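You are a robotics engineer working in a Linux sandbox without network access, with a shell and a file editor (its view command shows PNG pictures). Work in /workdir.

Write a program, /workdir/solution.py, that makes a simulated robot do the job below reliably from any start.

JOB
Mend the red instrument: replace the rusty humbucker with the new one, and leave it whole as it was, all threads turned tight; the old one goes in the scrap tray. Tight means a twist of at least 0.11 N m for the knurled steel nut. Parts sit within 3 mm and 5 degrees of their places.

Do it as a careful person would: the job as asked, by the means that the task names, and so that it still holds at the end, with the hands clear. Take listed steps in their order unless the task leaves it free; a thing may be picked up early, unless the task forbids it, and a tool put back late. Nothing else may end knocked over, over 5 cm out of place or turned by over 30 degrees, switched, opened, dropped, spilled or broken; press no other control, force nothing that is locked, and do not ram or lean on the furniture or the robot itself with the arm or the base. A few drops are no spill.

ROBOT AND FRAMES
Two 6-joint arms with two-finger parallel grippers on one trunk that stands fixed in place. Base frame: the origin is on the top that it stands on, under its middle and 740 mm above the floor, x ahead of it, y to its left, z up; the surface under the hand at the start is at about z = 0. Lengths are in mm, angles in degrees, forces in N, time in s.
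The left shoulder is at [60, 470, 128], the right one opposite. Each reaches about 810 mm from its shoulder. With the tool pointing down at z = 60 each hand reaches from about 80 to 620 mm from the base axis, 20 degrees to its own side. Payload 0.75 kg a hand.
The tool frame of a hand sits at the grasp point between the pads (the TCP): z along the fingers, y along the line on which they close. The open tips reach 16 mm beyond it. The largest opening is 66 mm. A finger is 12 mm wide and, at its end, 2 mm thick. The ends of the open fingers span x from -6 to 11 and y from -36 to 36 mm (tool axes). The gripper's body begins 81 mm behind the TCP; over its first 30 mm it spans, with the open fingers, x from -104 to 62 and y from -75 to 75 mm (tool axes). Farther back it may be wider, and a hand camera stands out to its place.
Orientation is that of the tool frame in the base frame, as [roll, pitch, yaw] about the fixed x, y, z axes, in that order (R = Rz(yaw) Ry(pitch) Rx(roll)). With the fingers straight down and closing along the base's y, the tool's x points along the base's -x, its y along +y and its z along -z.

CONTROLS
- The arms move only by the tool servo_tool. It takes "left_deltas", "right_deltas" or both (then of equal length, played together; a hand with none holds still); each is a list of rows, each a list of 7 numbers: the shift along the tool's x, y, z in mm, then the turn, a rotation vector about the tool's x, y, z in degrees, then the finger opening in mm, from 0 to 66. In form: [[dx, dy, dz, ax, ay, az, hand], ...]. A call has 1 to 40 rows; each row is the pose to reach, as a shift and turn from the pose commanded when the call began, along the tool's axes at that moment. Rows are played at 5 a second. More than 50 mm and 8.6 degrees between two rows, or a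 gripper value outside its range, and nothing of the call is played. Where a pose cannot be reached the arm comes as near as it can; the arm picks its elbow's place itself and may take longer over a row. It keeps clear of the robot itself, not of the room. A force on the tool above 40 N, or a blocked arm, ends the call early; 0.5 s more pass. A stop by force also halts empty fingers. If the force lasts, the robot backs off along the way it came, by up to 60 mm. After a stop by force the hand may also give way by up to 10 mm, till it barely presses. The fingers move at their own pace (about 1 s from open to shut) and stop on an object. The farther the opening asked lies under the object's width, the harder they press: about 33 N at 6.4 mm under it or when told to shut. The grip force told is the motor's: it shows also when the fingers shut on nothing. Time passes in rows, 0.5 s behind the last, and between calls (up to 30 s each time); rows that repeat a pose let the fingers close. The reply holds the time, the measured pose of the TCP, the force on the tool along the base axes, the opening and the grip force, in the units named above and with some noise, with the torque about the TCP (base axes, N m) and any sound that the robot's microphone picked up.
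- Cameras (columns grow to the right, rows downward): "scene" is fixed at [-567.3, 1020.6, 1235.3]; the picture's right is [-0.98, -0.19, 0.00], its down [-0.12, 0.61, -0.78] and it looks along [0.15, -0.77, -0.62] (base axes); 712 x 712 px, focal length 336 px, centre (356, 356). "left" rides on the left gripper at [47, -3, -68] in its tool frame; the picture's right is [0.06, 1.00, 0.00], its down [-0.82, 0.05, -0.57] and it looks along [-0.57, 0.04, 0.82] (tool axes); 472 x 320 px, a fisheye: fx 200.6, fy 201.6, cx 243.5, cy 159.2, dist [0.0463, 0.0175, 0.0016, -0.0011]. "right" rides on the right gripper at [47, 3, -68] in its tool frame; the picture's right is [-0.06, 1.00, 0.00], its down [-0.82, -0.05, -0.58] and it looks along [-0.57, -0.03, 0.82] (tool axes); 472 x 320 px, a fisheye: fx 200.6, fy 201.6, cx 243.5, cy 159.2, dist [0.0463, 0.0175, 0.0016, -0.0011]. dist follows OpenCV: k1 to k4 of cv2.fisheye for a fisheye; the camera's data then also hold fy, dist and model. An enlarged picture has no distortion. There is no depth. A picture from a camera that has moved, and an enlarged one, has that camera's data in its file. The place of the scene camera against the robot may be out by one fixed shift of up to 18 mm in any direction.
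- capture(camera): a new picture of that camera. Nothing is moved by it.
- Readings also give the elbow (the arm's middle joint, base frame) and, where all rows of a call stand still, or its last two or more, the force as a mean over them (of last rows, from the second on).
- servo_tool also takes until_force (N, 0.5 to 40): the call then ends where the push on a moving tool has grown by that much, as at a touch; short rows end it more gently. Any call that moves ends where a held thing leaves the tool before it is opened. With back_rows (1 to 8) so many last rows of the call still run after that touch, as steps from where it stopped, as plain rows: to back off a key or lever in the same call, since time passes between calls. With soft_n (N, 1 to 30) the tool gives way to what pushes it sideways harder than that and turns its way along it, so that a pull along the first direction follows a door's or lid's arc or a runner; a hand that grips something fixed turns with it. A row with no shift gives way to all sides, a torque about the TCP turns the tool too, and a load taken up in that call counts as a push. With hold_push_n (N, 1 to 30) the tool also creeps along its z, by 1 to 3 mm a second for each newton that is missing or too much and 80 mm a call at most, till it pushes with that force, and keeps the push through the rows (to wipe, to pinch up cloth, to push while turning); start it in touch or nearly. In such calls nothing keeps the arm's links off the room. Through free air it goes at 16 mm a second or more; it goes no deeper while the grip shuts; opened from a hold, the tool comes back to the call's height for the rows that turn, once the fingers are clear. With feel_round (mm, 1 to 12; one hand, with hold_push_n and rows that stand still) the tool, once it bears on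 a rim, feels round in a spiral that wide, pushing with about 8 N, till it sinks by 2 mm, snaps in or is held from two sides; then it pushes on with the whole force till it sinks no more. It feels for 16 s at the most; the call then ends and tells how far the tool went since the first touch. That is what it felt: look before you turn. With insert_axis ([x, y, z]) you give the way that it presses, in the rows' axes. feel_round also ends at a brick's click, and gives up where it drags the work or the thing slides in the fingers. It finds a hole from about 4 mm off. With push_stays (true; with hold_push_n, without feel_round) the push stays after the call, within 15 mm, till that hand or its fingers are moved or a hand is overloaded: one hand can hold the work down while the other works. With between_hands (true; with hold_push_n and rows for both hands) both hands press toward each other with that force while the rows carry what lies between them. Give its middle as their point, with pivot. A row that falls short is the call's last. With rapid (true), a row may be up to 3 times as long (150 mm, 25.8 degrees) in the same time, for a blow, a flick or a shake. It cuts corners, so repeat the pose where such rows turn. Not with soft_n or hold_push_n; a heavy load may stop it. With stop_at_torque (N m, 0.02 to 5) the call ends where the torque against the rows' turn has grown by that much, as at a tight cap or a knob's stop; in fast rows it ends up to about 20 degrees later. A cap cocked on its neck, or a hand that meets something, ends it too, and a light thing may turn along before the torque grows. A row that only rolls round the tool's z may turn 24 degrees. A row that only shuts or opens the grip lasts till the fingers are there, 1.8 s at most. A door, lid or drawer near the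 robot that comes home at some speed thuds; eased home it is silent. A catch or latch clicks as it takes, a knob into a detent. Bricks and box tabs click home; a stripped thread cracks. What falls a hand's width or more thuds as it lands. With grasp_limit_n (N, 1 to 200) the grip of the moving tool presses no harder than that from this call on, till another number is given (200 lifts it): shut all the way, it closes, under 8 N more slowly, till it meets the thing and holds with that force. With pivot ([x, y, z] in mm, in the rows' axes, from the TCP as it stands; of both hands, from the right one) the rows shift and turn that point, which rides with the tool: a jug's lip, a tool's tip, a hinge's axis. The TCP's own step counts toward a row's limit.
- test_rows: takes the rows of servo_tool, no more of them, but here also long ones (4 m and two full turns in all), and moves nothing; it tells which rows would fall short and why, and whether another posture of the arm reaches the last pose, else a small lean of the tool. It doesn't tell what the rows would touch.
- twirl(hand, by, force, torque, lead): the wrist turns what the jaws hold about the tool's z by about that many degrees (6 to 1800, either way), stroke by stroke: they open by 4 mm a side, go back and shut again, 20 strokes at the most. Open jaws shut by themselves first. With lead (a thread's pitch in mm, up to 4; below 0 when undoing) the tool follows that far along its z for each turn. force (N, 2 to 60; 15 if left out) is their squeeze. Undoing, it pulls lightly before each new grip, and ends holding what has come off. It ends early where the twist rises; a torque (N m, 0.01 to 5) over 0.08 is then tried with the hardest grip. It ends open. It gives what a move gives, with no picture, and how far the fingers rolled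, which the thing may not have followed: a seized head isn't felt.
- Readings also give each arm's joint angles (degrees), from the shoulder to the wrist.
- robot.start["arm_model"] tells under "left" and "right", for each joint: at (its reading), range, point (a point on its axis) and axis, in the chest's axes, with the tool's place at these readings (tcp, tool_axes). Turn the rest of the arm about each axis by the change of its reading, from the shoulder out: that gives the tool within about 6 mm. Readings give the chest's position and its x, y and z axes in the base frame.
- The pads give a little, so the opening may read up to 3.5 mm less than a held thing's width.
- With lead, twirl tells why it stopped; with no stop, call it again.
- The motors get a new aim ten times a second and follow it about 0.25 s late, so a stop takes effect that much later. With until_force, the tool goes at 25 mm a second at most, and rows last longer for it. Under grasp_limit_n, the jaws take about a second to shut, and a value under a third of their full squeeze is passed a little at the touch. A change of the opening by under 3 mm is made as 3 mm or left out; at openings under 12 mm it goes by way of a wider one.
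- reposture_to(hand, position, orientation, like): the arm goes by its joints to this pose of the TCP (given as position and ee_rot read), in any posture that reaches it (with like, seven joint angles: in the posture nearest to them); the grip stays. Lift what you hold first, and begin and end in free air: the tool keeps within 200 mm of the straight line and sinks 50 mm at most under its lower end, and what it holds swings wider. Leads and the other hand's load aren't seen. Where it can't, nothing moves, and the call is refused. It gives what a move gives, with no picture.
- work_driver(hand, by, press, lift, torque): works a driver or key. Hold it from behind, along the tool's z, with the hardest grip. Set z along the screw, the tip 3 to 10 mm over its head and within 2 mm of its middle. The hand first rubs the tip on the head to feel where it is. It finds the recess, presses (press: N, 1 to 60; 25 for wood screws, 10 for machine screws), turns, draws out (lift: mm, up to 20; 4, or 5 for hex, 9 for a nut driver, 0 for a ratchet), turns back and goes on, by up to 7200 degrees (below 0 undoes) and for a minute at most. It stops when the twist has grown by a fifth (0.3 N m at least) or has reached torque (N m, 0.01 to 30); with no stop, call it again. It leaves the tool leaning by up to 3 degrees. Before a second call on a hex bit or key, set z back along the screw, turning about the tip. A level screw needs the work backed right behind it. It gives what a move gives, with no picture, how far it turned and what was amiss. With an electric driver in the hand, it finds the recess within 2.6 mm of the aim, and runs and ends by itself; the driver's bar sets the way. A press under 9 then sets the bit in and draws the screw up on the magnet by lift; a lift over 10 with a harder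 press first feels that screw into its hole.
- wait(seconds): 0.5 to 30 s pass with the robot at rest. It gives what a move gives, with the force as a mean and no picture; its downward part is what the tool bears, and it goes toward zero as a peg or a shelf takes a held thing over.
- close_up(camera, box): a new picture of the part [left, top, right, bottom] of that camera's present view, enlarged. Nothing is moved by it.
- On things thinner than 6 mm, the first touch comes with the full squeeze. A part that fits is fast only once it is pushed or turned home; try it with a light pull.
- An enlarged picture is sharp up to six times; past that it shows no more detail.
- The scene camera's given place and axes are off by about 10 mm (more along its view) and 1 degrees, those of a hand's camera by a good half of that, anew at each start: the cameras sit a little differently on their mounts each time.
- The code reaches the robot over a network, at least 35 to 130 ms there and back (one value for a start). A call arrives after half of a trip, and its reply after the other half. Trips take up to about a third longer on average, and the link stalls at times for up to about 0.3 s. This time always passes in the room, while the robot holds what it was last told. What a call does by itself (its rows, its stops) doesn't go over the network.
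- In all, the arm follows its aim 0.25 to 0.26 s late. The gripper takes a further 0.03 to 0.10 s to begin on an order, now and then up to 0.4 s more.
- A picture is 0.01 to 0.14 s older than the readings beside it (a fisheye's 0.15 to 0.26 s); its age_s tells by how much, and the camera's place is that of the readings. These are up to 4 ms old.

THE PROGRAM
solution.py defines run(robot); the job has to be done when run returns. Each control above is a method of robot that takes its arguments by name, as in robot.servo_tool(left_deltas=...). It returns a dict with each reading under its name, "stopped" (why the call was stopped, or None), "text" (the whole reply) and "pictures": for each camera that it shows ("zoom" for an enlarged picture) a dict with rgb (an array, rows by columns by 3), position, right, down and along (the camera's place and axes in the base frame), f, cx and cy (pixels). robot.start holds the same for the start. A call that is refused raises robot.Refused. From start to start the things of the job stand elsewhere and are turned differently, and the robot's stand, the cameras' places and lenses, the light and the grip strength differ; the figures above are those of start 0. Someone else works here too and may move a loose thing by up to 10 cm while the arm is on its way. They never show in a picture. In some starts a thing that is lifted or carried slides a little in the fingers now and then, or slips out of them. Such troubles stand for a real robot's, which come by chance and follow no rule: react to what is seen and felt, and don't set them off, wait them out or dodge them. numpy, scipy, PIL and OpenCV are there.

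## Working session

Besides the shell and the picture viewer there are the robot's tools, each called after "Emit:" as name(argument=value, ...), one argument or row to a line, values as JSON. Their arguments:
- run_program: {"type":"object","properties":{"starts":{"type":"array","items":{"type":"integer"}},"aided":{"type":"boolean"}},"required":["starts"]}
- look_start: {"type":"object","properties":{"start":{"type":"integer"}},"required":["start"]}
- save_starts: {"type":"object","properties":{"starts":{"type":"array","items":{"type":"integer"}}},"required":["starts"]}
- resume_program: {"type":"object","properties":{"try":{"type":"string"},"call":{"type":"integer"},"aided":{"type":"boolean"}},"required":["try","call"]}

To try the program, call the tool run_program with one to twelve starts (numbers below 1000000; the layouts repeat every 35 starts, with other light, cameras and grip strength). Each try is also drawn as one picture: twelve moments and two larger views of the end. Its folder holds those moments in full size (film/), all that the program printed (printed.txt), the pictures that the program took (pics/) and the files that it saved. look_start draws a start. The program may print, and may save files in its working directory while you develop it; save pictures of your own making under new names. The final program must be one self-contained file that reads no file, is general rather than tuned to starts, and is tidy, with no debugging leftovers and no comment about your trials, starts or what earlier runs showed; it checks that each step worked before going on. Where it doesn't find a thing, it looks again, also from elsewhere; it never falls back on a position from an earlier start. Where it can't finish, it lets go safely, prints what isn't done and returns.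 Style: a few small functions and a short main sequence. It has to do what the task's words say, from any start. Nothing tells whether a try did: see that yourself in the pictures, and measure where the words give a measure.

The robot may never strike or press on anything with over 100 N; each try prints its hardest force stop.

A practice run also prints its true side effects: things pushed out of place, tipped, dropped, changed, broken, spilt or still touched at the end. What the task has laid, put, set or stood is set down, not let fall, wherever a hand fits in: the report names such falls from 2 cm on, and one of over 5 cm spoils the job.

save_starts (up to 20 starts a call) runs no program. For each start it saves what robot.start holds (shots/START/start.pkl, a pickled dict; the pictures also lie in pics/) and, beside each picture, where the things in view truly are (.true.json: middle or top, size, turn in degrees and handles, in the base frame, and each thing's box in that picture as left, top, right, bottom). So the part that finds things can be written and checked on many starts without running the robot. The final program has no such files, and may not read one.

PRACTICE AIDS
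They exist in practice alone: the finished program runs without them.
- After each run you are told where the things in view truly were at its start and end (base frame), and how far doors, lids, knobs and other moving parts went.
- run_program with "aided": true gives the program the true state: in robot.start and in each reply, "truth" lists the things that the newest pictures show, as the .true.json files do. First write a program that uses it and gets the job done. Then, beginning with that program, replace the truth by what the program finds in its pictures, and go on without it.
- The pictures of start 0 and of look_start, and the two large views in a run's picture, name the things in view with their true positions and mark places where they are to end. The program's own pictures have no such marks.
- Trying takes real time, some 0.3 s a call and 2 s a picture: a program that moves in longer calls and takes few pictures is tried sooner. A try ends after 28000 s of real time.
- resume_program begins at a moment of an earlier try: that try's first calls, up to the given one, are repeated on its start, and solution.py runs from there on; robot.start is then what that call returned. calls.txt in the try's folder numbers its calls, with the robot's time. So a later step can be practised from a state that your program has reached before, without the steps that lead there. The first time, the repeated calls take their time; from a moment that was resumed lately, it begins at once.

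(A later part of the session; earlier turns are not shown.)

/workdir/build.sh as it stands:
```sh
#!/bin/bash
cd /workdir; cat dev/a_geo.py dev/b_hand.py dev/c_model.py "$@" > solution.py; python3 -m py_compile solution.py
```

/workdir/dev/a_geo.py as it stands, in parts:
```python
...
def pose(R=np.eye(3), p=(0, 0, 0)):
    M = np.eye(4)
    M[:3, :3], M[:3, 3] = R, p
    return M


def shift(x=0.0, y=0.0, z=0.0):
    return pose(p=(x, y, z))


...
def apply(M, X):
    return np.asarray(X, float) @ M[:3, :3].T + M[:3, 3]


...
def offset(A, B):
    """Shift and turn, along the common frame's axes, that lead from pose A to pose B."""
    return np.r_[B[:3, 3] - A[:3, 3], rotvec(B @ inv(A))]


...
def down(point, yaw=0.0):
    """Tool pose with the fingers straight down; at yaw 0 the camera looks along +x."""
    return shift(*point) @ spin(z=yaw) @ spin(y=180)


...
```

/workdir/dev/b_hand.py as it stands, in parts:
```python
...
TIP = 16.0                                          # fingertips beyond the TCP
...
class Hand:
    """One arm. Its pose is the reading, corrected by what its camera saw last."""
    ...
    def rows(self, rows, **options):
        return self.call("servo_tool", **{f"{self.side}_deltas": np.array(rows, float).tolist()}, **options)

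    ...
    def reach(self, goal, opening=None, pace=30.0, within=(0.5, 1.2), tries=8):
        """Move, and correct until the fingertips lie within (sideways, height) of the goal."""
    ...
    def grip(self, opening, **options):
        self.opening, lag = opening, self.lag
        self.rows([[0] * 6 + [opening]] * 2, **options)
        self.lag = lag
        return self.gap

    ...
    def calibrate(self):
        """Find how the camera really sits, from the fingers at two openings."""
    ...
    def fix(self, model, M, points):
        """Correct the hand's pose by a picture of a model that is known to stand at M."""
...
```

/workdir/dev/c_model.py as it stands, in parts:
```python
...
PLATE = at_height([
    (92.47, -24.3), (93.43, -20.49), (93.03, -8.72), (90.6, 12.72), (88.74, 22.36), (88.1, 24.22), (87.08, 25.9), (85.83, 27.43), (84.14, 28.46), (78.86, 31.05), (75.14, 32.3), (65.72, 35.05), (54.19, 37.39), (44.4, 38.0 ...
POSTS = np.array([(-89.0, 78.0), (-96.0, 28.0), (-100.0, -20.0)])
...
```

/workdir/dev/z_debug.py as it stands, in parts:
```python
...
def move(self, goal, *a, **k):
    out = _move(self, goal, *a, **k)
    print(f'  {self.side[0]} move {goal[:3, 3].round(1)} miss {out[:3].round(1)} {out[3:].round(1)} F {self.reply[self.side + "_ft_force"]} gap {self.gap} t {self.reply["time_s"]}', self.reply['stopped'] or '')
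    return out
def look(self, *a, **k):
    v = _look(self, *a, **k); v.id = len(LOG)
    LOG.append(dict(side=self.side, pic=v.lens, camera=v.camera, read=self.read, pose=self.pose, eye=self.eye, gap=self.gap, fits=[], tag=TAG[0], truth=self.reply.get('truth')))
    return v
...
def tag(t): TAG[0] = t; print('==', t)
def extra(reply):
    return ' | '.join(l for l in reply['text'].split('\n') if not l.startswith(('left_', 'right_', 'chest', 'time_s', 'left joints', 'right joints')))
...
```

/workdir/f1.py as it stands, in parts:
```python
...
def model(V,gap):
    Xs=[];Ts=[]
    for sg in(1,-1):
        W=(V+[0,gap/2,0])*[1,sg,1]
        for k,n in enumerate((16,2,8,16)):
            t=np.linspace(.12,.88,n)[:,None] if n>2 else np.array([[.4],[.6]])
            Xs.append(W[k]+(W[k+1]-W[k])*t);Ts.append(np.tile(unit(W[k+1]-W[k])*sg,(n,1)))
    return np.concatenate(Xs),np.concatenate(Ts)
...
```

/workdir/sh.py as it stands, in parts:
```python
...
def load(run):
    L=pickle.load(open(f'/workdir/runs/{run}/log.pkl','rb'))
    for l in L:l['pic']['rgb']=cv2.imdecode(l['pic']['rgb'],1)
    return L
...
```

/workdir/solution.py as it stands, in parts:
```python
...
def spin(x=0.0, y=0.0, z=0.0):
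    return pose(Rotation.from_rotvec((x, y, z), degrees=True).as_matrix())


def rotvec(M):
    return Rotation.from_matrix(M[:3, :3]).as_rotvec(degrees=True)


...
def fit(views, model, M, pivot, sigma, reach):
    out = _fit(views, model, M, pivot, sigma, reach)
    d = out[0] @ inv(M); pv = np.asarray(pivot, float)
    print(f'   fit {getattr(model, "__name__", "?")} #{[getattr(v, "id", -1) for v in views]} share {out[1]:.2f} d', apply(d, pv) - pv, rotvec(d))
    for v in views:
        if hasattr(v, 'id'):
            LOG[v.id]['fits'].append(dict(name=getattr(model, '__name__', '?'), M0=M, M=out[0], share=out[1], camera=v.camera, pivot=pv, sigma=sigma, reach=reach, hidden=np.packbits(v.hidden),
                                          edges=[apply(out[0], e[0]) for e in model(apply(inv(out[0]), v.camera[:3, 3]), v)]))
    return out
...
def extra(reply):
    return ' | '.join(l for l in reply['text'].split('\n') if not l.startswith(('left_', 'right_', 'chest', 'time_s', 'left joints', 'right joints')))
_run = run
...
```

View /workdir/m.png

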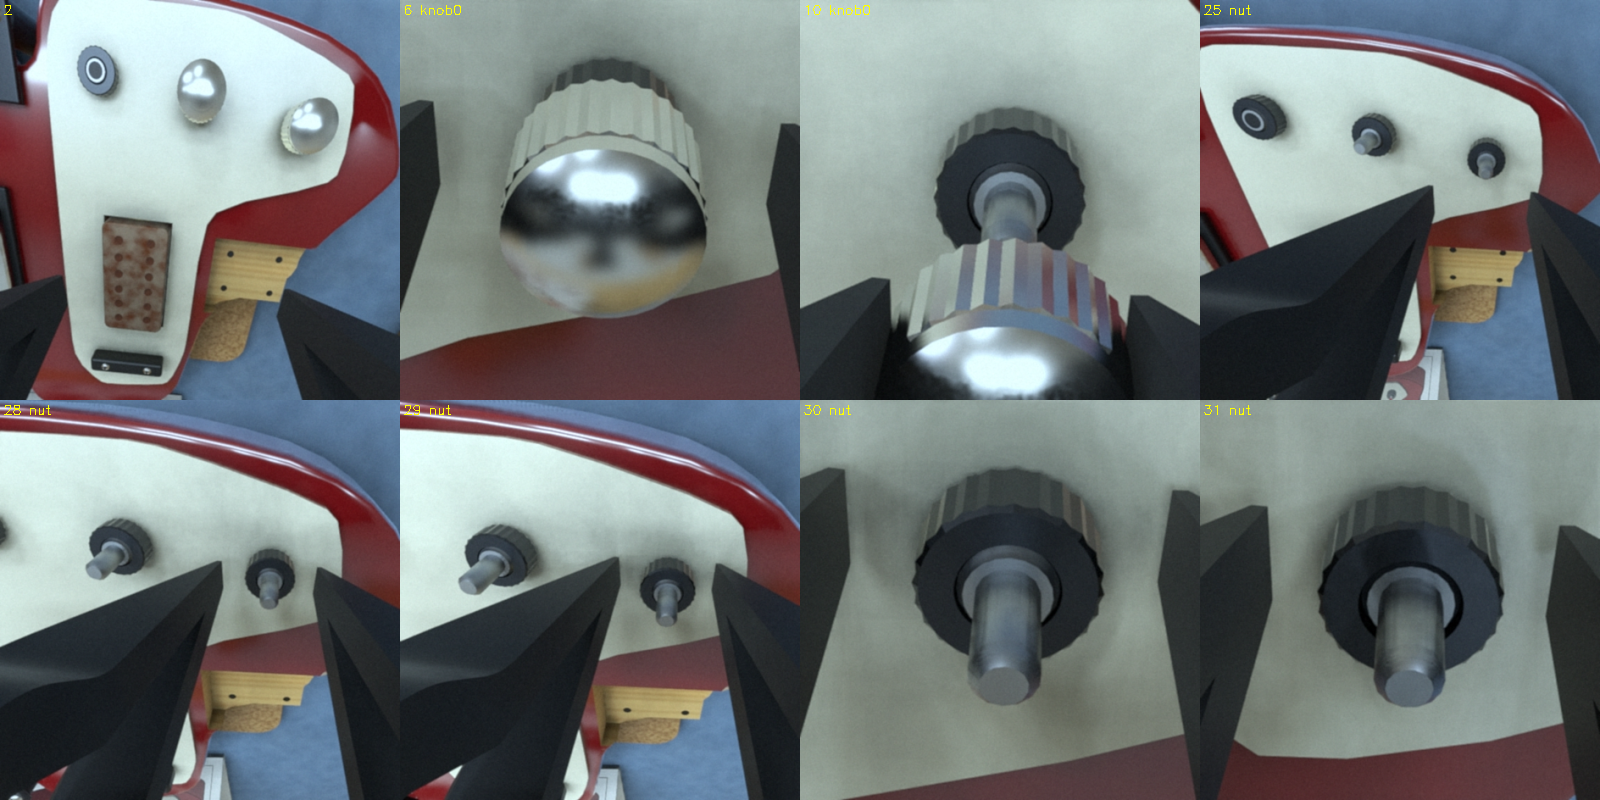

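```bash
cd /workdir && python3 -c "
import pickle
s=pickle.load(open('shots/3/start.pkl','rb'))
print(s.keys())
for k,v in s['arm_model']['left'].items(): print(k,v)
print(s['text'][:1500])
"; cat runs/012_start3/printed.txt | tail -42
```

```text
dict_keys(['stopped', 'text', 'time_s', 'left_position', 'left_ee_rot', 'left_ft_force', 'left_wrist_torque', 'left_finger_gap', 'left_finger_force', 'left_joint angles', 'left_elbow', 'right_position', 'right_ee_rot', 'right_ft_force', 'right_wrist_torque', 'right_finger_gap', 'right_finger_force', 'right_joint angles', 'right_elbow', 'chest position', 'chest axes', 'pictures', 'arm_model'])
at [63.06, 35.97, 0.0, 33.85, 0.13, 111.2, 62.71]
range [[-175.0, 175.0], [-104.0, 70.0], [0.0, 0.0], [2.0, 178.0], [-175.0, 175.0], [-105.0, 126.0], [-175.0, 175.0]]
point [[60.0, 470.0, -48.0], [60.0, 470.0, 0.0], [60.0, 470.0, 0.0], [161.7, 270.0, 207.9], [246.7, 102.6, 276.9], [289.2, 18.9, 311.4], [288.2, 20.5, 206.6]]
axis [[0.0, 0.0, -1.0], [0.8915, 0.4531, 0.0], [0.0, 0.0, 0.0], [0.8915, 0.4531, 0.0], [-0.4253, 0.8367, -0.345], [0.8918, 0.4524, -0.0021], [0.0099, -0.0149, 0.9998]]
slides [False, False, False, False, False, False, False]
tcp [287.3, 21.9, 111.6]
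tool_axes [[-0.9999, 0.0059, 0.0092], [0.0061, 0.9999, 0.0149], [-0.0091, 0.0149, -0.9998]]
time_s: 0.0
left_position: [287.1, 21.9, 239.4]
left_ee_rot: [179.1, -0.5, 179.7]
left_ft_force: [-0.3, 0.5, -0.2]
left_wrist_torque: [0.0, -0.01, 0.01]
left_finger_gap: 66.0
left_finger_force: 0.0
left_joint angles: [63.1, 36.0, 0.0, 33.9, 0.1, 111.2, 62.7]
left_elbow: [162.2, 270.1, 336.0]
right_position: [339.1, -243.5, 265.6]
right_ee_rot: [-179.4, -0.6, -179.7]
right_ft_force: [1.0, -0.2, 0.0]
right_wrist_torque: [-0.01, 0.0, 0.02]
right_finger_gap: 66.0
right_finger_force: 0.0
right_joint angles: [39.1, 1.0, 0.0, 81.6, -0.1, 98.2, 38.8]
right_elbow: [109.9, -429.0, 427.0]
chest position: [-0.1, 0.1, 128.1]
chest axes: [[1.0, 0.0, 0.0], [0.0, 1.0, 0.0], [0.0, 0.0, 1.0]]
  l move [190. 175.  36.] miss [ 0.1 -0.9  1. ] [0. 0. 0.] F [-1.2, 4.2, -1.1] gap 20.1 t 84.4 
  l move [190. 175.  36.] miss [ 0.1 -0.7  1. ] [0. 0. 0.] F [-1.4, 3.2, 0.1] gap 20.1 t 85.4 
  l move [190. 175.  28.] miss [ 0.8 -1.9  0.5] [-0.3 -0.1  0.1] F [0.3, -0.9, 2.0] gap 20.1 t 86.7 
  l move [190. 175.  24.] miss [-0.2 -0.7 -0. ] [-0.2  0.1  0.2] F [-0.8, -0.1, 2.7] gap 20.1 t 87.9 
  l move [190. 175.  21.] miss [ 0.7 -2.   0.2] [-0.1 -0.1  0. ] F [0.3, -1.5, 3.2] gap 20.1 t 88.9 
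  l move [190. 175.  19.] miss [ 0.6 -1.9 -1.7] [-0.2 -0.1  0. ] F [-2.5, 6.0, 7.1] gap 20.1 t 89.9 
  l move [190. 175.  17.] miss [ 0.3 -1.3 -3.7] [ 0.  -0.1  0. ] F [-3.4, 7.3, 13.8] gap 20.1 t 91.1 
  l move [190. 175.  15.] miss [ 0.1 -1.1 -5.6] [0. 0. 0.] F [-4.4, 11.0, 19.9] gap 20.1 t 92.3 
  l move [190. 175.  46.] miss [ 2.  -2.5 -4.8] [ 0.4  0.1 -0.4] F [0.2, -0.4, -3.8] gap 36.0 t 94.7 
  l move [190. 175. 116.] miss [ 0.8 -0.4 -5.7] [0.6 0.3 0.1] F [-1.0, 0.1, -3.0] gap 36.0 t 96.2 
== nut
  l move [277.  65. 116.] miss [-0.  -0.1 -3.9] [ 0.5 -0.3 -0.1] F [-3.3, 5.9, -1.5] gap 29.9 t 98.0 
   fit plate_model #[25] share 1.00 d [0.95 0.61 0.03] [0.12 0.11 0.06]
  l move [277.  65.  91.] miss [-0.2  1.9 -5.1] [0.7 0.1 0.2] F [0.6, -0.8, 2.2] gap 29.9 t 99.1 
  l move [277.  65.  91.] miss [-1.2  1.4 -4.1] [ 0.4  0.2 -0.3] F [0.4, 1.0, 1.9] gap 29.9 t 100.1 
  l move [277.  65.  91.] miss [-0.4  0.3 -2.6] [ 0.   0.4 -0. ] F [1.0, -1.8, 2.7] gap 29.9 t 101.1 
  l move [277.  65.  91.] miss [-0.4  0.1 -2.4] [0.1 0.3 0.1] F [-0.4, 0.2, 1.1] gap 29.9 t 102.1 
  l move [277.  65.  91.] miss [ 0.  -0.1 -2.1] [0.  0.2 0.1] F [0.2, -2.0, 2.3] gap 29.9 t 103.1 
  l move [277.  65.  91.] miss [ 0.  -0.3 -1.8] [-0.1  0.2  0.1] F [-0.5, -0.3, 0.9] gap 29.9 t 104.2 
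  l move [277.  65.  91.] miss [ 0.4 -0.3 -1.6] [ 0.1 -0.2 -0.2] F [0.7, -2.3, 1.3] gap 29.9 t 105.2 
  l move [277.  65.  91.] miss [-0.3 -0.5 -0.9] [ 0.2 -0.1 -0.2] F [-1.6, 2.3, -0.7] gap 29.9 t 106.2 
   fit plate_model #[26] share 1.00 d [-0.16  0.23  0.05] [-0.01 -0.02 -0.28]
  l move [277.  65.  78.] miss [-0.4  0.1 -4.2] [ 0.2  0.  -0.2] F [1.2, -1.5, 2.6] gap 29.9 t 107.8 
  l move [277.  65.  78.] miss [-0.2  0.9 -3.9] [0.3 0.1 0. ] F [0.9, -1.2, 2.5] gap 29.9 t 108.8 
  l move [277.  65.  78.] miss [ 0.9  1.1 -2.9] [0.2 0.2 0.2] F [1.1, -1.8, 0.8] gap 29.9 t 109.8 
  l move [277.  65.  78.] miss [-0.6  0.  -0.7] [ 0.4  0.3 -0.3] F [-0.7, 0.3, 0.9] gap 29.9 t 110.8 
  l move [277.  65.  78.] miss [-0.7 -0.1 -0.9] [ 0.3  0.3 -0.4] F [-3.7, 5.0, -1.3] gap 29.9 t 111.8 
  l move [277.  65.  78.] miss [ 0.6  0.1 -1.5] [ 0.3 -0.2  0.1] F [-1.7, 4.4, -0.9] gap 29.9 t 112.8 
  l move [277.  65.  78.] miss [ 0.3  0.2 -1.7] [0.2 0.  0.1] F [-0.5, 2.9, -1.3] gap 29.9 t 113.8 
  l move [277.  65.  78.] miss [ 0.7  0.5 -1.7] [0.2 0.  0.1] F [-0.1, 0.5, 1.5] gap 29.9 t 114.8 
   fit plate_model #[28] share 1.00 d [-0.03 -0.37 -0.46] [ 0.04  0.03 -0.17]
  l move [277.  65.  70.] miss [ 0.8 -0.1 -4.3] [ 0.4  0.2 -0.1] F [1.3, -0.5, 2.6] gap 29.9 t 116.4 
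  l move [277.  65.  70.] miss [-0.4 -0.7 -2.3] [ 0.2  0.1 -0.1] F [-3.2, 5.6, 0.7] gap 29.9 t 117.6 
  l move [277.  65.  70.] miss [ 0.4  0.2 -2.4] [0.1 0.3 0.2] F [-3.0, 5.0, 0.5] gap 29.9 t 118.6 
  l move [277.  65.  70.] miss [ 0.1  0.6 -2.4] [0.4 0.2 0.2] F [-1.6, 4.4, 0.3] gap 29.9 t 119.6 
  l move [277.  65.  70.] miss [-0.5 -0.5 -2. ] [-0.  -0.1 -0.2] F [-3.1, 6.3, -0.7] gap 29.9 t 120.6 
  l move [277.  65.  70.] miss [ 0.9  0.8 -1.7] [ 0.1 -0.   0.2] F [0.9, -2.2, 2.3] gap 29.9 t 121.6 
  l move [277.  65.  70.] miss [ 0.2  0.2 -1.2] [-0.   0.1  0. ] F [0.1, -0.1, 1.4] gap 29.9 t 122.6 
  l move [277.  65.  70.] miss [ 0.5  0.2 -0.5] [ 0.2 -0.2 -0.1] F [1.0, -2.6, 2.1] gap 29.9 t 123.6 
   fit plate_model #[29] share 1.00 d [-0.08  0.    0.27] [-0.01  0.13 -0.09]
fingers rolled: -510.0 | strokes: 8 26.9 [276.84  65.56  73.95] 87.59746847600334
fingers rolled: -361.0 | strokes: 3 | stopped: the grip shut on nothing 5.8 [276.34  59.56  79.05] -94.86075735498976
```

```bash
cd /workdir && cat > dev/t2.py <<'EOF'
def roll(H, to, opening, rise=0.0, **options):
    by, lag = H.joints[5] - to, H.lag
    n = int(np.ceil(abs(by) / 23)) or 1
    H.rows([[0, 0, -rise * k / n, 0, 0, by * k / n, opening] for k in range(1, n + 1)], **options)
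    H.lag = lag; H.opening = opening

def tr(H, name, near=None):
    r = H.robot.capture(camera=H.side)
    T = r['truth']; T = T['things'] if isinstance(T, dict) else T
    T = [t for t in T if t['name'] == name]
    if near is not None: T = sorted(T, key=lambda t: norm(np.array(t['centre'][:2]) - near[:2]))[:1]
    return [(t['centre'], t['yaw'], t['tilt'], t['foot_top_z']) for t in T]

def run(robot):
    L, R = Hand(robot, 'left'), Hand(robot, 'right')
    G = shift(366, -13, 0)
    R.move(down((300, -300, 250)))
    L.move(down((230, 150, 200)))
    print(L.calibrate(), offset(L.mount, L.eye))
    L.move(down((335, 10, 165)))
    L.fix(plate_model, G, PLATE)
    post = POSTS[2]
    tag('nut')
    at = lambda z: G @ down((*post, z + TIP))
    L.move(at(100), 28); L.fix(plate_model, G, PLATE)
    L.reach(at(75), within=(1, 3)); L.fix(plate_model, G, PLATE)
    L.look(apply(G, [(*post, 62)]), 40)
    L.reach(at(62), pace=6, within=(0.6, 3)); L.fix(plate_model, G, PLATE)
    L.reach(at(54), pace=4); L.fix(plate_model, G, PLATE)
    L.look(apply(G, [(*post, 62)]), 40)
    for i in range(12):
        roll(L, -160, 28)
        L.grip(0)
        print('grip', L.gap, L.pose[:3, 3], L.reply['left_ft_force'])
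        roll(L, 160, 0, rise=0.9)
        print('turned', L.gap, L.pose[:3, 3], L.joints[5], L.reply['left_ft_force'], L.reply['left_wrist_torque'], extra(L.reply), L.reply['time_s'])
        print(tr(L, 'knurled steel nut', apply(G, (*post, 0))))
        L.look(apply(L.pose, [(0, 0, 10)]), 45)
        L.grip(28)
EOF
./build.sh dev/t2.py dev/z_debug.py
```

```text
(no output)
```

Emit:
run_program(
  starts=[3],
  aided=true,
)

```text
start 3: the program ran to its end; ended at 136 s after 100 calls; force stops 0; side effects: none; picture: runs/013_start3/film.png
truly, at the start (base frame, mm): new humbucker middle [237.0, -276.0, 14.0], turned 84.0 degrees; scratch plate middle [349.0, 17.0, 58.0], turned -90.0 degrees; knurled steel nut middle [277.0, 65.0, 56.0], turned -90.0 degrees; knurled steel nut middle [270.0, 15.0, 56.0], turned -90.0 degrees; knurled steel nut middle [266.0, -33.0, 56.0], turned -90.0 degrees; dome knob middle [277.0, 65.0, 71.0], turned -90.0 degrees; dome knob middle [270.0, 15.0, 71.0], turned -90.0 degrees; rusty humbucker middle [366.0, -13.0, 50.0], turned -90.0 degrees; scrap tray top [375.0, -360.0, 4.0], turned -89.0 degrees; scrap tray middle [375.0, -360.0, 15.0], turned -89.0 degrees; leaflet middle [620.0, -174.0, 133.0], turned -87.0 degrees; bass tuner middle [202.0, 325.0, 28.0], turned -92.0 degrees
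truly, at the end (base frame, mm): new humbucker middle [237.0, -276.0, 14.0], turned 84.0 degrees; scratch plate middle [349.0, 17.0, 58.0], turned -90.0 degrees; knurled steel nut middle [277.0, 65.0, 56.0], turned -90.0 degrees; knurled steel nut middle [270.0, 15.0, 56.0], turned -90.0 degrees; knurled steel nut middle [266.0, -33.0, 61.0], turned 167.0 degrees; dome knob middle [270.0, 15.0, 71.0], turned -90.0 degrees; rusty humbucker middle [366.0, -13.0, 50.0], turned -90.0 degrees; scrap tray top [375.0, -360.0, 4.0], turned -89.0 degrees; scrap tray middle [375.0, -360.0, 15.0], turned -89.0 degrees; leaflet middle [620.0, -174.0, 133.0], turned -87.0 degrees; bass tuner middle [202.0, 325.0, 28.0], turned -92.0 degrees; folded teal t-shirt middle [324.0, -648.0, 31.0], turned -89.0 degrees; folded teal t-shirt middle [327.0, -644.0, 10.0], turned -91.0 degrees
 move [266. -33.  70.] miss [-0.4 -1.3  0.4] [-0.2 -0.1 -0. ] F [-0.1, -0.6, -0.5] gap 27.9 t 24.6 
   fit plate_model #[7] share 0.98 d [ 1.17  0.79 -0.24] [-0.3  -0.22  0.21]
grip 16.3 [264.04 -32.62  70.2 ] [0.9, -4.1, 0.8]
turned 16.0 [264.54 -32.72  70.7 ] 159.5 [0.0, -2.7, 0.6] [-0.17, 0.1, -0.04]  32.3
[([266.0, -33.0, 57.0], -126.0, 0, [53.0, 61.0])]
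grip 16.3 [263.84 -32.22  71.3 ] [0.8, -3.3, 0.0]
turned 16.0 [264.74 -32.32  71.9 ] 159.4 [-0.3, -1.5, 0.3] [-0.21, 0.06, -0.05]  41.8
[([266.0, -33.0, 58.0], -164.0, 0, [54.0, 62.0])]
grip 16.3 [263.94 -32.42  72.1 ] [1.3, -5.4, 0.4]
turned 16.0 [264.54 -32.42  72.7 ] 159.0 [-1.1, 1.6, -1.1] [-0.22, -0.21, -0.04]  51.3
[([266.0, -33.0, 59.0], 158.0, 0, [55.0, 63.0])]
grip 16.3 [263.54 -31.92  72.9 ] [-1.9, 3.2, -0.4]
turned 16.3 [264.54 -31.12  73.5 ] 159.3 [-0.9, 0.1, -0.4] [-0.17, 0.04, -0.02]  60.7
[([266.0, -33.0, 59.0], 116.0, 0, [55.0, 63.0])]
grip 16.3 [263.94 -32.22  74.2 ] [-2.6, 5.7, 0.8]
turned 16.3 [264.64 -32.12  74.8 ] 159.7 [2.3, -5.7, 3.4] [-0.13, 0.16, -0.03]  70.1
[([266.0, -33.0, 60.0], 73.0, 0, [56.0, 64.0])]
grip 16.3 [263.94 -32.12  75.  ] [1.2, -5.2, 0.5]
turned 16.0 [264.64 -31.82  75.7 ] 159.4 [0.7, -4.1, 0.2] [0.06, 0.18, 0.01]  79.6
[([266.0, -33.0, 61.0], 23.0, 0, [57.0, 65.0])]
grip 16.0 [263.54 -31.92  76.1 ] [-1.2, 3.6, -0.2]
turned 16.0 [265.04 -31.52  76.8 ] 159.6 [-0.9, -0.8, -0.1] [0.07, 0.05, -0.02]  89.1
[([266.0, -33.0, 61.0], -17.0, 1, [57.0, 66.0])]
grip 16.3 [263.94 -32.32  76.4 ] [2.2, -8.7, 1.5]
turned 16.0 [264.74 -31.92  78.4 ] 159.4 [-1.7, 4.1, -0.8] [-0.19, -0.07, -0.02]  98.5
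[([266.0, -33.0, 63.0], -57.0, 1, [59.0, 68.0])]
grip 16.3 [264.34 -31.92  77.8 ] [-0.1, -5.0, 0.9]
turned 16.3 [265.04 -31.82  78.9 ] 159.3 [-1.6, 4.5, -0.2] [-0.14, -0.09, -0.03]  107.9
[([266.0, -33.0, 62.0], -100.0, 1, [58.0, 67.0])]
grip 16.3 [264.14 -31.82  79.  ] [0.5, -4.9, 0.1]
turned 16.3 [265.04 -31.92  80.1 ] 159.4 [-1.5, 1.2, 0.6] [-0.23, 0.02, 0.0]  117.5
[([266.0, -33.0, 62.0], -145.0, 1, [58.0, 66.0])]
grip 15.6 [263.74 -31.42  80.  ] [-1.0, -0.4, 0.1]
turned 15.6 [265.14 -31.42  80.8 ] 159.8 [1.0, -3.0, 1.1] [0.15, 0.12, 0.0]  127.2
[([266.0, -33.0, 62.0], 166.0, 1, [58.0, 66.0])]
grip 14.6 [264.14 -32.22  82.1 ] [-0.7, -0.3, 3.1]
turned 0.0 [267.44 -31.22  82.8 ] -154.9 [-1.5, 4.6, -1.4] [-0.2, -0.06, -0.02] stopped in row 1 (left hand): the held thing left the tool; the commanded pose is now the measured one 134.2
[([266.0, -33.0, 61.0], 167.0, 0, [57.0, 65.0])]
```

```bash
cd /workdir
cat > dev/z_debug.py <<'EOF'


# ---------------------------------------------------------------- DEV ONLY
import pickle, base64, types, copy
np.set_printoptions(precision=2, suppress=True, linewidth=200)
LOG = []
_fit, _move, _look = fit, Hand.move, Hand.look
def fit(views, model, M, pivot, sigma, reach, **k):
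    out = _fit(views, model, M, pivot, sigma, reach, **k)
    d = out[0] @ inv(M); pv = np.asarray(pivot, float)
    print(f'   fit {getattr(model, "__name__", "?")} #{[getattr(v, "id", -1) for v in views]} share {out[1]:.2f} d', apply(d, pv) - pv, rotvec(d))
    for v in views:
        if hasattr(v, 'id') and v.id < len(LOG):
            LOG[v.id]['fits'].append(dict(name=getattr(model, '__name__', '?'), M0=M, M=out[0], share=out[1], camera=v.camera, pivot=pv, sigma=sigma, reach=reach, hidden=np.packbits(v.hidden),
                                          edges=[apply(out[0], e[0]) for e in model(apply(inv(out[0]), v.camera[:3, 3]), v)]))
    return out
def move(self, goal, *a, **k):
    out = _move(self, goal, *a, **k)
    print(f'  {self.side[0]} move {goal[:3, 3].round(1)} miss {out[:3].round(1)} {out[3:].round(1)} F {self.reply[self.side + "_ft_force"]} gap {self.gap} c{CALLS[0]}', extra(self.reply))
    return out
def look(self, *a, **k):
    v = _look(self, *a, **k); v.id = len(LOG)
    LOG.append(dict(side=self.side, pic=v.lens, camera=v.camera, read=self.read, pose=self.pose, eye=self.eye, gap=self.gap, fits=[], tag=TAG[0], truth=LAST[0].get('truth'), joints=self.joints, call=CALLS[0]))
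    return v
Hand.move, Hand.look = move, look
TAG, CALLS, LAST, CHECK = [''], [0], [{}], {}
def tag(t): TAG[0] = t; print('==', t, 'call', CALLS[0])
def extra(reply):
    return ' | '.join(l for l in reply['text'].split('\n') if not l.startswith(('left_', 'right_', 'chest', 'time_s', 'left joints', 'right joints')))
def truth(name, near=None):
    T = LAST[0].get('truth') or []; T = T['things'] if isinstance(T, dict) else T
    T = [t for t in T if t['name'] == name and 'centre' in t]
    if near is not None: T = sorted(T, key=lambda t: norm(np.array(t['centre'][:2]) - near[:2]))[:1]
    return [(t['centre'], t['yaw'], t['tilt'], t['foot_top_z']) for t in T]
class Spy:
    def __init__(s, robot): s.__dict__['r'] = robot
    def __getattr__(s, n):
        f = getattr(s.r, n)
        if n in ('start', 'Refused'): return f
        def g(**k):
            CALLS[0] += 1
            LAST[0] = f(**k)
            return LAST[0]
        return g
class P(pickle.Pickler):
    def persistent_id(s, o):
        if isinstance(o, Spy): return 'robot'
        if isinstance(o, np.ndarray) and o.ndim == 3 and o.shape[2] == 3 and o.shape[0] > 100: return ('im',) + o.shape
        if isinstance(o, type) and globals().get(o.__name__) is o: return ('g', o.__name__)
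        if isinstance(o, types.FunctionType) and globals().get(o.__name__) is o: return ('g', o.__name__)
def freeze(o):
    import io; b = io.BytesIO(); P(b).dump(o); return b.getvalue()
def thaw(b, robot):
    import io
    class U(pickle.Unpickler):
        def persistent_load(s, p):
            return robot if p == 'robot' else globals()[p[1]] if p[0] == 'g' else np.zeros(p[1:], np.uint8)
    return U(io.BytesIO(b)).load()
RESUME = None
def run(robot):
    robot = Spy(robot)
    try:
        if RESUME:
            name, CALLS[0], blob = RESUME
            job = thaw(base64.b64decode(blob), robot)
            todo = steps()[[s[0] for s in steps()].index(name):]
        else:
            job, todo = Job(robot), steps()
        for name, step, *args in todo:
            tag(name)
            CHECK[name] = (CALLS[0], freeze(job))
            step(job, *args)
    except Failed as e:
        print('FAILED', TAG[0], e)
    finally:
        for l in LOG:
            l['pic'] = dict(l['pic']); l['pic']['rgb'] = cv2.imencode('.png', l['pic']['rgb'])[1]
        pickle.dump(LOG, open('log.pkl', 'wb'))
        pickle.dump(CHECK, open('check.pkl', 'wb'))
EOF
cat > res.py <<'EOF'
"""res.py RUN STEP : append resume state to solution.py, print the call number"""
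import sys,pickle,base64
C=pickle.load(open(f'/workdir/runs/{sys.argv[1]}/check.pkl','rb'))
if len(sys.argv)<3: print({k:v[0] for k,v in C.items()}); sys.exit()
n,b=C[sys.argv[2]]
open('/workdir/solution.py','a').write(f'\nRESUME = {(sys.argv[2],n,base64.b64encode(b).decode())!r}\n')
print('resume',sys.argv[1],'call',n)
EOF
cat > dev/t3.py <<'EOF'
def roll(H, to, opening, rise=0.0, **options):
    by, lag = H.joints[5] - to, H.lag
    n = int(np.ceil(abs(by) / 23)) or 1
    H.rows([[0, 0, -rise * k / n, 0, 0, by * k / n, opening] for k in range(1, n + 1)], **options)
    H.lag = lag; H.opening = opening

class Job:
    def __init__(s, robot):
        s.L, s.R = Hand(robot, 'left'), Hand(robot, 'right')
        s.G = shift(366, -13, 0)

SPOTS = [(180, 110), (180, 150), (180, 190), (140, 130), (140, 170)]
def setup(j):
    L, R, G = j.L, j.R, j.G
    R.move(down((300, -300, 250)))
    L.move(down((230, 150, 200)))
    print(L.calibrate(), offset(L.mount, L.eye))
    print(R.calibrate(), offset(R.mount, R.eye))
    L.move(down((335, 10, 165)))
    L.fix(plate_model, G, PLATE)

def park(j, k, h):
    L = j.L
    spot = lambda z: down((*SPOTS[k], z + TIP))
    L.move(spot(100)); L.reach(spot(20), within=(2, 3))
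    for z in range(12, -8, -2):
        miss = L.move(spot(z), pace=4, free=False)
        if miss[2] < -3 and L.reply['left_ft_force'][2] > 7: break
    L.look(apply(L.pose, [(0, 0, 10)]), 45)
    L.grip(32); L.move(spot(30)); L.look(apply(spot(0), [(0, 0, 10)]), 45); L.move(spot(100))

def knob(j, k):
    L, G, post = j.L, j.G, POSTS[k]
    at = lambda z: G @ down((*post, z + TIP))
    L.move(at(100), 36); L.fix(plate_model, G, PLATE)
    L.reach(at(86), within=(1, 3)); L.fix(plate_model, G, PLATE)
    L.look(apply(G, [(*post, 70)]), 45)
    L.reach(at(66), pace=6, within=(0.6, 2)); L.grip(0)
    L.move(at(100), pace=4)
    L.look(apply(L.pose, [(0, 0, 10)]), 45)
    park(j, k + 3, 4)

def nut(j, k):
    L, G, post = j.L, j.G, POSTS[k]
    at = lambda z: G @ down((*post, z + TIP))
    L.move(at(100), 28); L.fix(plate_model, G, PLATE)
    L.reach(at(70), within=(1, 3)); L.fix(plate_model, G, PLATE)
    L.look(apply(G, [(*post, 62)]), 40)
    L.reach(at(54), pace=4, within=(0.6, 1.5))
    L.look(apply(G, [(*post, 62)]), 40)
    home = L.joints[5]
    for i in range(6):
        roll(L, -165, 28)
        L.grip(0)
        roll(L, 165, 0, rise=0.9)
        if i < 5: L.grip(28)
    print('turned', L.gap, L.pose[:3, 3], L.joints[5], L.reply['left_ft_force'], L.reply['left_wrist_torque'])
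    for i in range(5):
        L.move(shift(z=5) @ L.pose, pace=3, free=False)
    L.move(shift(z=20) @ L.pose)
    roll(L, home, 0)
    L.look(apply(L.pose, [(0, 0, 14)]), 40); print(truth('knurled steel nut', apply(G, (*post, 0))))
    L.fix(plate_model, G, PLATE)
    L.look(apply(G, [(*post, 62)]), 30)
    park(j, k, 2)

def survey(j):
    L, G = j.L, j.G
    for p, yaw, tilt in [((300, 30, 150), 0, 0), ((370, 30, 140), 0, 10), ((330, 60, 130), -60, 0), ((380, 40, 120), -90, 15)]:
        L.move(down(p, yaw) @ spin(y=-tilt))
        L.fix(plate_model, G, PLATE)
        L.look(apply(G, [(59, 0, 60)]), 55)
        L.look(apply(G, [(0, 0, 60)]), 55)
        L.look(apply(G, [(-96, 28, 60)]), 30)
        L.look(apply(G, [(-100, -20, 60)]), 30)

def plate(j):
    L, R, G = j.L, j.R, j.G
    at = lambda z: G @ shift(59, 8, z) @ spin(x=-25) @ down((0, 0, TIP), -90)
    L.move(at(100), 30); L.fix(plate_model, G, PLATE)
    L.reach(at(75), within=(1, 3)); L.fix(plate_model, G, PLATE); L.look()
    L.reach(at(56), pace=5, within=(0.6, 1.5)); L.look()
    R.move(down((250, -130, 170), 45)); R.fix(plate_model, G, PLATE); R.look()
    print(L.grip(0)); L.look()
    for z in (60, 65, 70, 75, 80, 90, 100, 110):
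        L.move(at(z), pace=3, free=False); R.look(apply(G @ shift(z=z - 56), PLATE)); print(truth('scratch plate'))
    L.look()
    L.move(shift(-40, 230, 20) @ at(110)); L.look(); print(truth('scratch plate'))

def body(j):
    L, R, G = j.L, j.R, j.G
    for p, yaw, tilt in [((300, -60, 200), 0, 0), ((330, -20, 160), 0, 0), ((270, -10, 130), 0, 0), ((350, -20, 120), 0, 0), ((330, -60, 140), 60, 10), ((300, -30, 140), 100, 0), ((320, -60, 150), -50, 0)]:
        R.move(down(p, yaw) @ spin(y=-tilt))
        R.look(); R.look(apply(G, PLATE)); R.look(apply(G, [(0, 0, 55)]), 60)

def steps():
    return [('setup', setup), ('knob0', knob, 0), ('knob1', knob, 1), ('nut0', nut, 0), ('nut1', nut, 1), ('nut2', nut, 2), ('survey', survey), ('plate', plate), ('body', body), ('end', lambda j: 0)]
EOF
./build.sh dev/t3.py dev/z_debug.py
```

```text
(no output)
```

Emit:
run_program(
  starts=[3],
  aided=true,
)

```text
start 3: the program crashed; ended at 81 s after 86 calls; force stops 0; side effects: none; picture: runs/014_start3/film.png
truly, at the start (base frame, mm): new humbucker middle [237.0, -276.0, 14.0], turned 84.0 degrees; scratch plate middle [349.0, 17.0, 58.0], turned -90.0 degrees; knurled steel nut middle [277.0, 65.0, 56.0], turned -90.0 degrees; knurled steel nut middle [270.0, 15.0, 56.0], turned -90.0 degrees; knurled steel nut middle [266.0, -33.0, 56.0], turned -90.0 degrees; dome knob middle [277.0, 65.0, 71.0], turned -90.0 degrees; dome knob middle [270.0, 15.0, 71.0], turned -90.0 degrees; rusty humbucker middle [366.0, -13.0, 50.0], turned -90.0 degrees; scrap tray top [375.0, -360.0, 4.0], turned -89.0 degrees; scrap tray middle [375.0, -360.0, 15.0], turned -89.0 degrees; leaflet middle [620.0, -174.0, 133.0], turned -87.0 degrees; bass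 tuner middle [202.0, 325.0, 28.0], turned -92.0 degrees
truly, at the end (base frame, mm): new humbucker middle [237.0, -276.0, 14.0], turned 84.0 degrees; scratch plate middle [349.0, 17.0, 58.0], turned -90.0 degrees; knurled steel nut middle [277.0, 65.0, 56.0], turned -90.0 degrees; knurled steel nut middle [270.0, 15.0, 56.0], turned -90.0 degrees; knurled steel nut middle [266.0, -33.0, 56.0], turned -90.0 degrees; dome knob middle [153.0, 122.0, 9.0], turned -86.0 degrees; dome knob middle [126.0, 140.0, 10.0], turned 9.0 degrees; rusty humbucker middle [366.0, -13.0, 50.0], turned -90.0 degrees; scrap tray top [375.0, -360.0, 4.0], turned -89.0 degrees; bass tuner middle [202.0, 325.0, 28.0], turned -92.0 degrees; scrap tray middle [375.0, -360.0, 15.0], turned -89.0 degrees; bass tuner middle [204.0, 440.0, 28.0], turned -88.0 degrees; leaflet middle [620.0, -174.0, 133.0], turned -87.0 degrees; folded teal t-shirt middle [324.0, -648.0, 31.0], turned -89.0 degrees; folded teal t-shirt middle [327.0, -644.0, 10.0], turned -91.0 degrees; bass tuner middle [201.0, 555.0, 28.0], turned -94.0 degrees
obot's body; short by 7.0 mm and 0.0 degrees)
  l move [140. 170.  26.] miss [ -6.4   9.6 -75.8] [ 1.6  0.5 -0. ] F [-0.6, -0.7, 3.3] gap 19.7 c75 
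  l move [140. 170.  24.] miss [ -6.5   9.7 -74.8] [1.6 0.5 0.1] F [0.3, -1.3, 1.7] gap 19.7 c76 
  l move [140. 170.  22.] miss [ -6.7  10.1 -74.8] [1.6 0.5 0.1] F [-0.4, -0.3, 2.7] gap 19.7 c77 
  l move [140. 170.  20.] miss [ -6.5  10.4 -74.9] [1.6 0.5 0.1] F [0.6, -1.1, 3.0] gap 19.7 c78 
  l move [140. 170.  18.] miss [ -6.6  10.5 -75.8] [1.6 0.4 0.1] F [-0.3, -1.1, 2.3] gap 19.7 c79 
  l move [140. 170.  16.] miss [ -6.8  10.9 -75.6] [1.6 0.4 0.1] F [-0.2, -0.7, 2.7] gap 19.7 c80 
  l move [140. 170.  14.] miss [ -6.7  10.8 -75.6] [1.6 0.4 0.1] F [0.8, -1.3, 2.5] gap 19.7 c81 
  l move [140. 170.  12.] miss [ -6.6  10.5 -74.7] [1.6 0.4 0.1] F [0.0, -1.1, 2.5] gap 19.7 c82 
  l move [140. 170.  10.] miss [ -6.6  11.  -74.9] [1.6 0.4 0.1] F [0.3, -0.4, 3.4] gap 19.7 c83 
Traceback (most recent call last):
  File "solution.py", line 581, in run
    step(job, *args)
    ~~~~^^^^^^^^^^^^
  File "solution.py", line 453, in knob
    park(j, k + 3, 4)
    ~~~~^^^^^^^^^^^^^
  File "solution.py", line 442, in park
    L.grip(32); L.move(spot(30)); L.look(apply(spot(0), [(0, 0, 10)]), 45); L.move(spot(100))
                ~~~~~~^^^^^^^^^^
  File "solution.py", line 527, in move
    out = _move(self, goal, *a, **k)
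  File "solution.py", line 335, in move
    self.rows([[*M[:3, 3], *rotvec(M), self.opening] for M in steps])
    ~~~~~~~~~^^^^^^^^^^^^^^^^^^^^^^^^^^^^^^^^^^^^^^^^^^^^^^^^^^^^^^^^
  File "solution.py", line 316, in rows
    return self.call("servo_tool", **{f"{self.side}_deltas": np.array(rows, float).tolist()}, **options)
           ~~~~~~~~~^^^^^^^^^^^^^^^^^^^^^^^^^^^^^^^^^^^^^^^^^^^^^^^^^^^^^^^^^^^^^^^^^^^^^^^^^^^^^^^^^^^^
  File "solution.py", line 306, in call
    self.note(getattr(self.robot, name)(**options))
              ~~~~~~~~~~~~~~~~~~~~~~~~~^^^^^^^^^^^
  File "solution.py", line 551, in g
    LAST[0] = f(**k)
              ~^^^^^
Refused: row 1 steps farther than a row can; nothing moved
```

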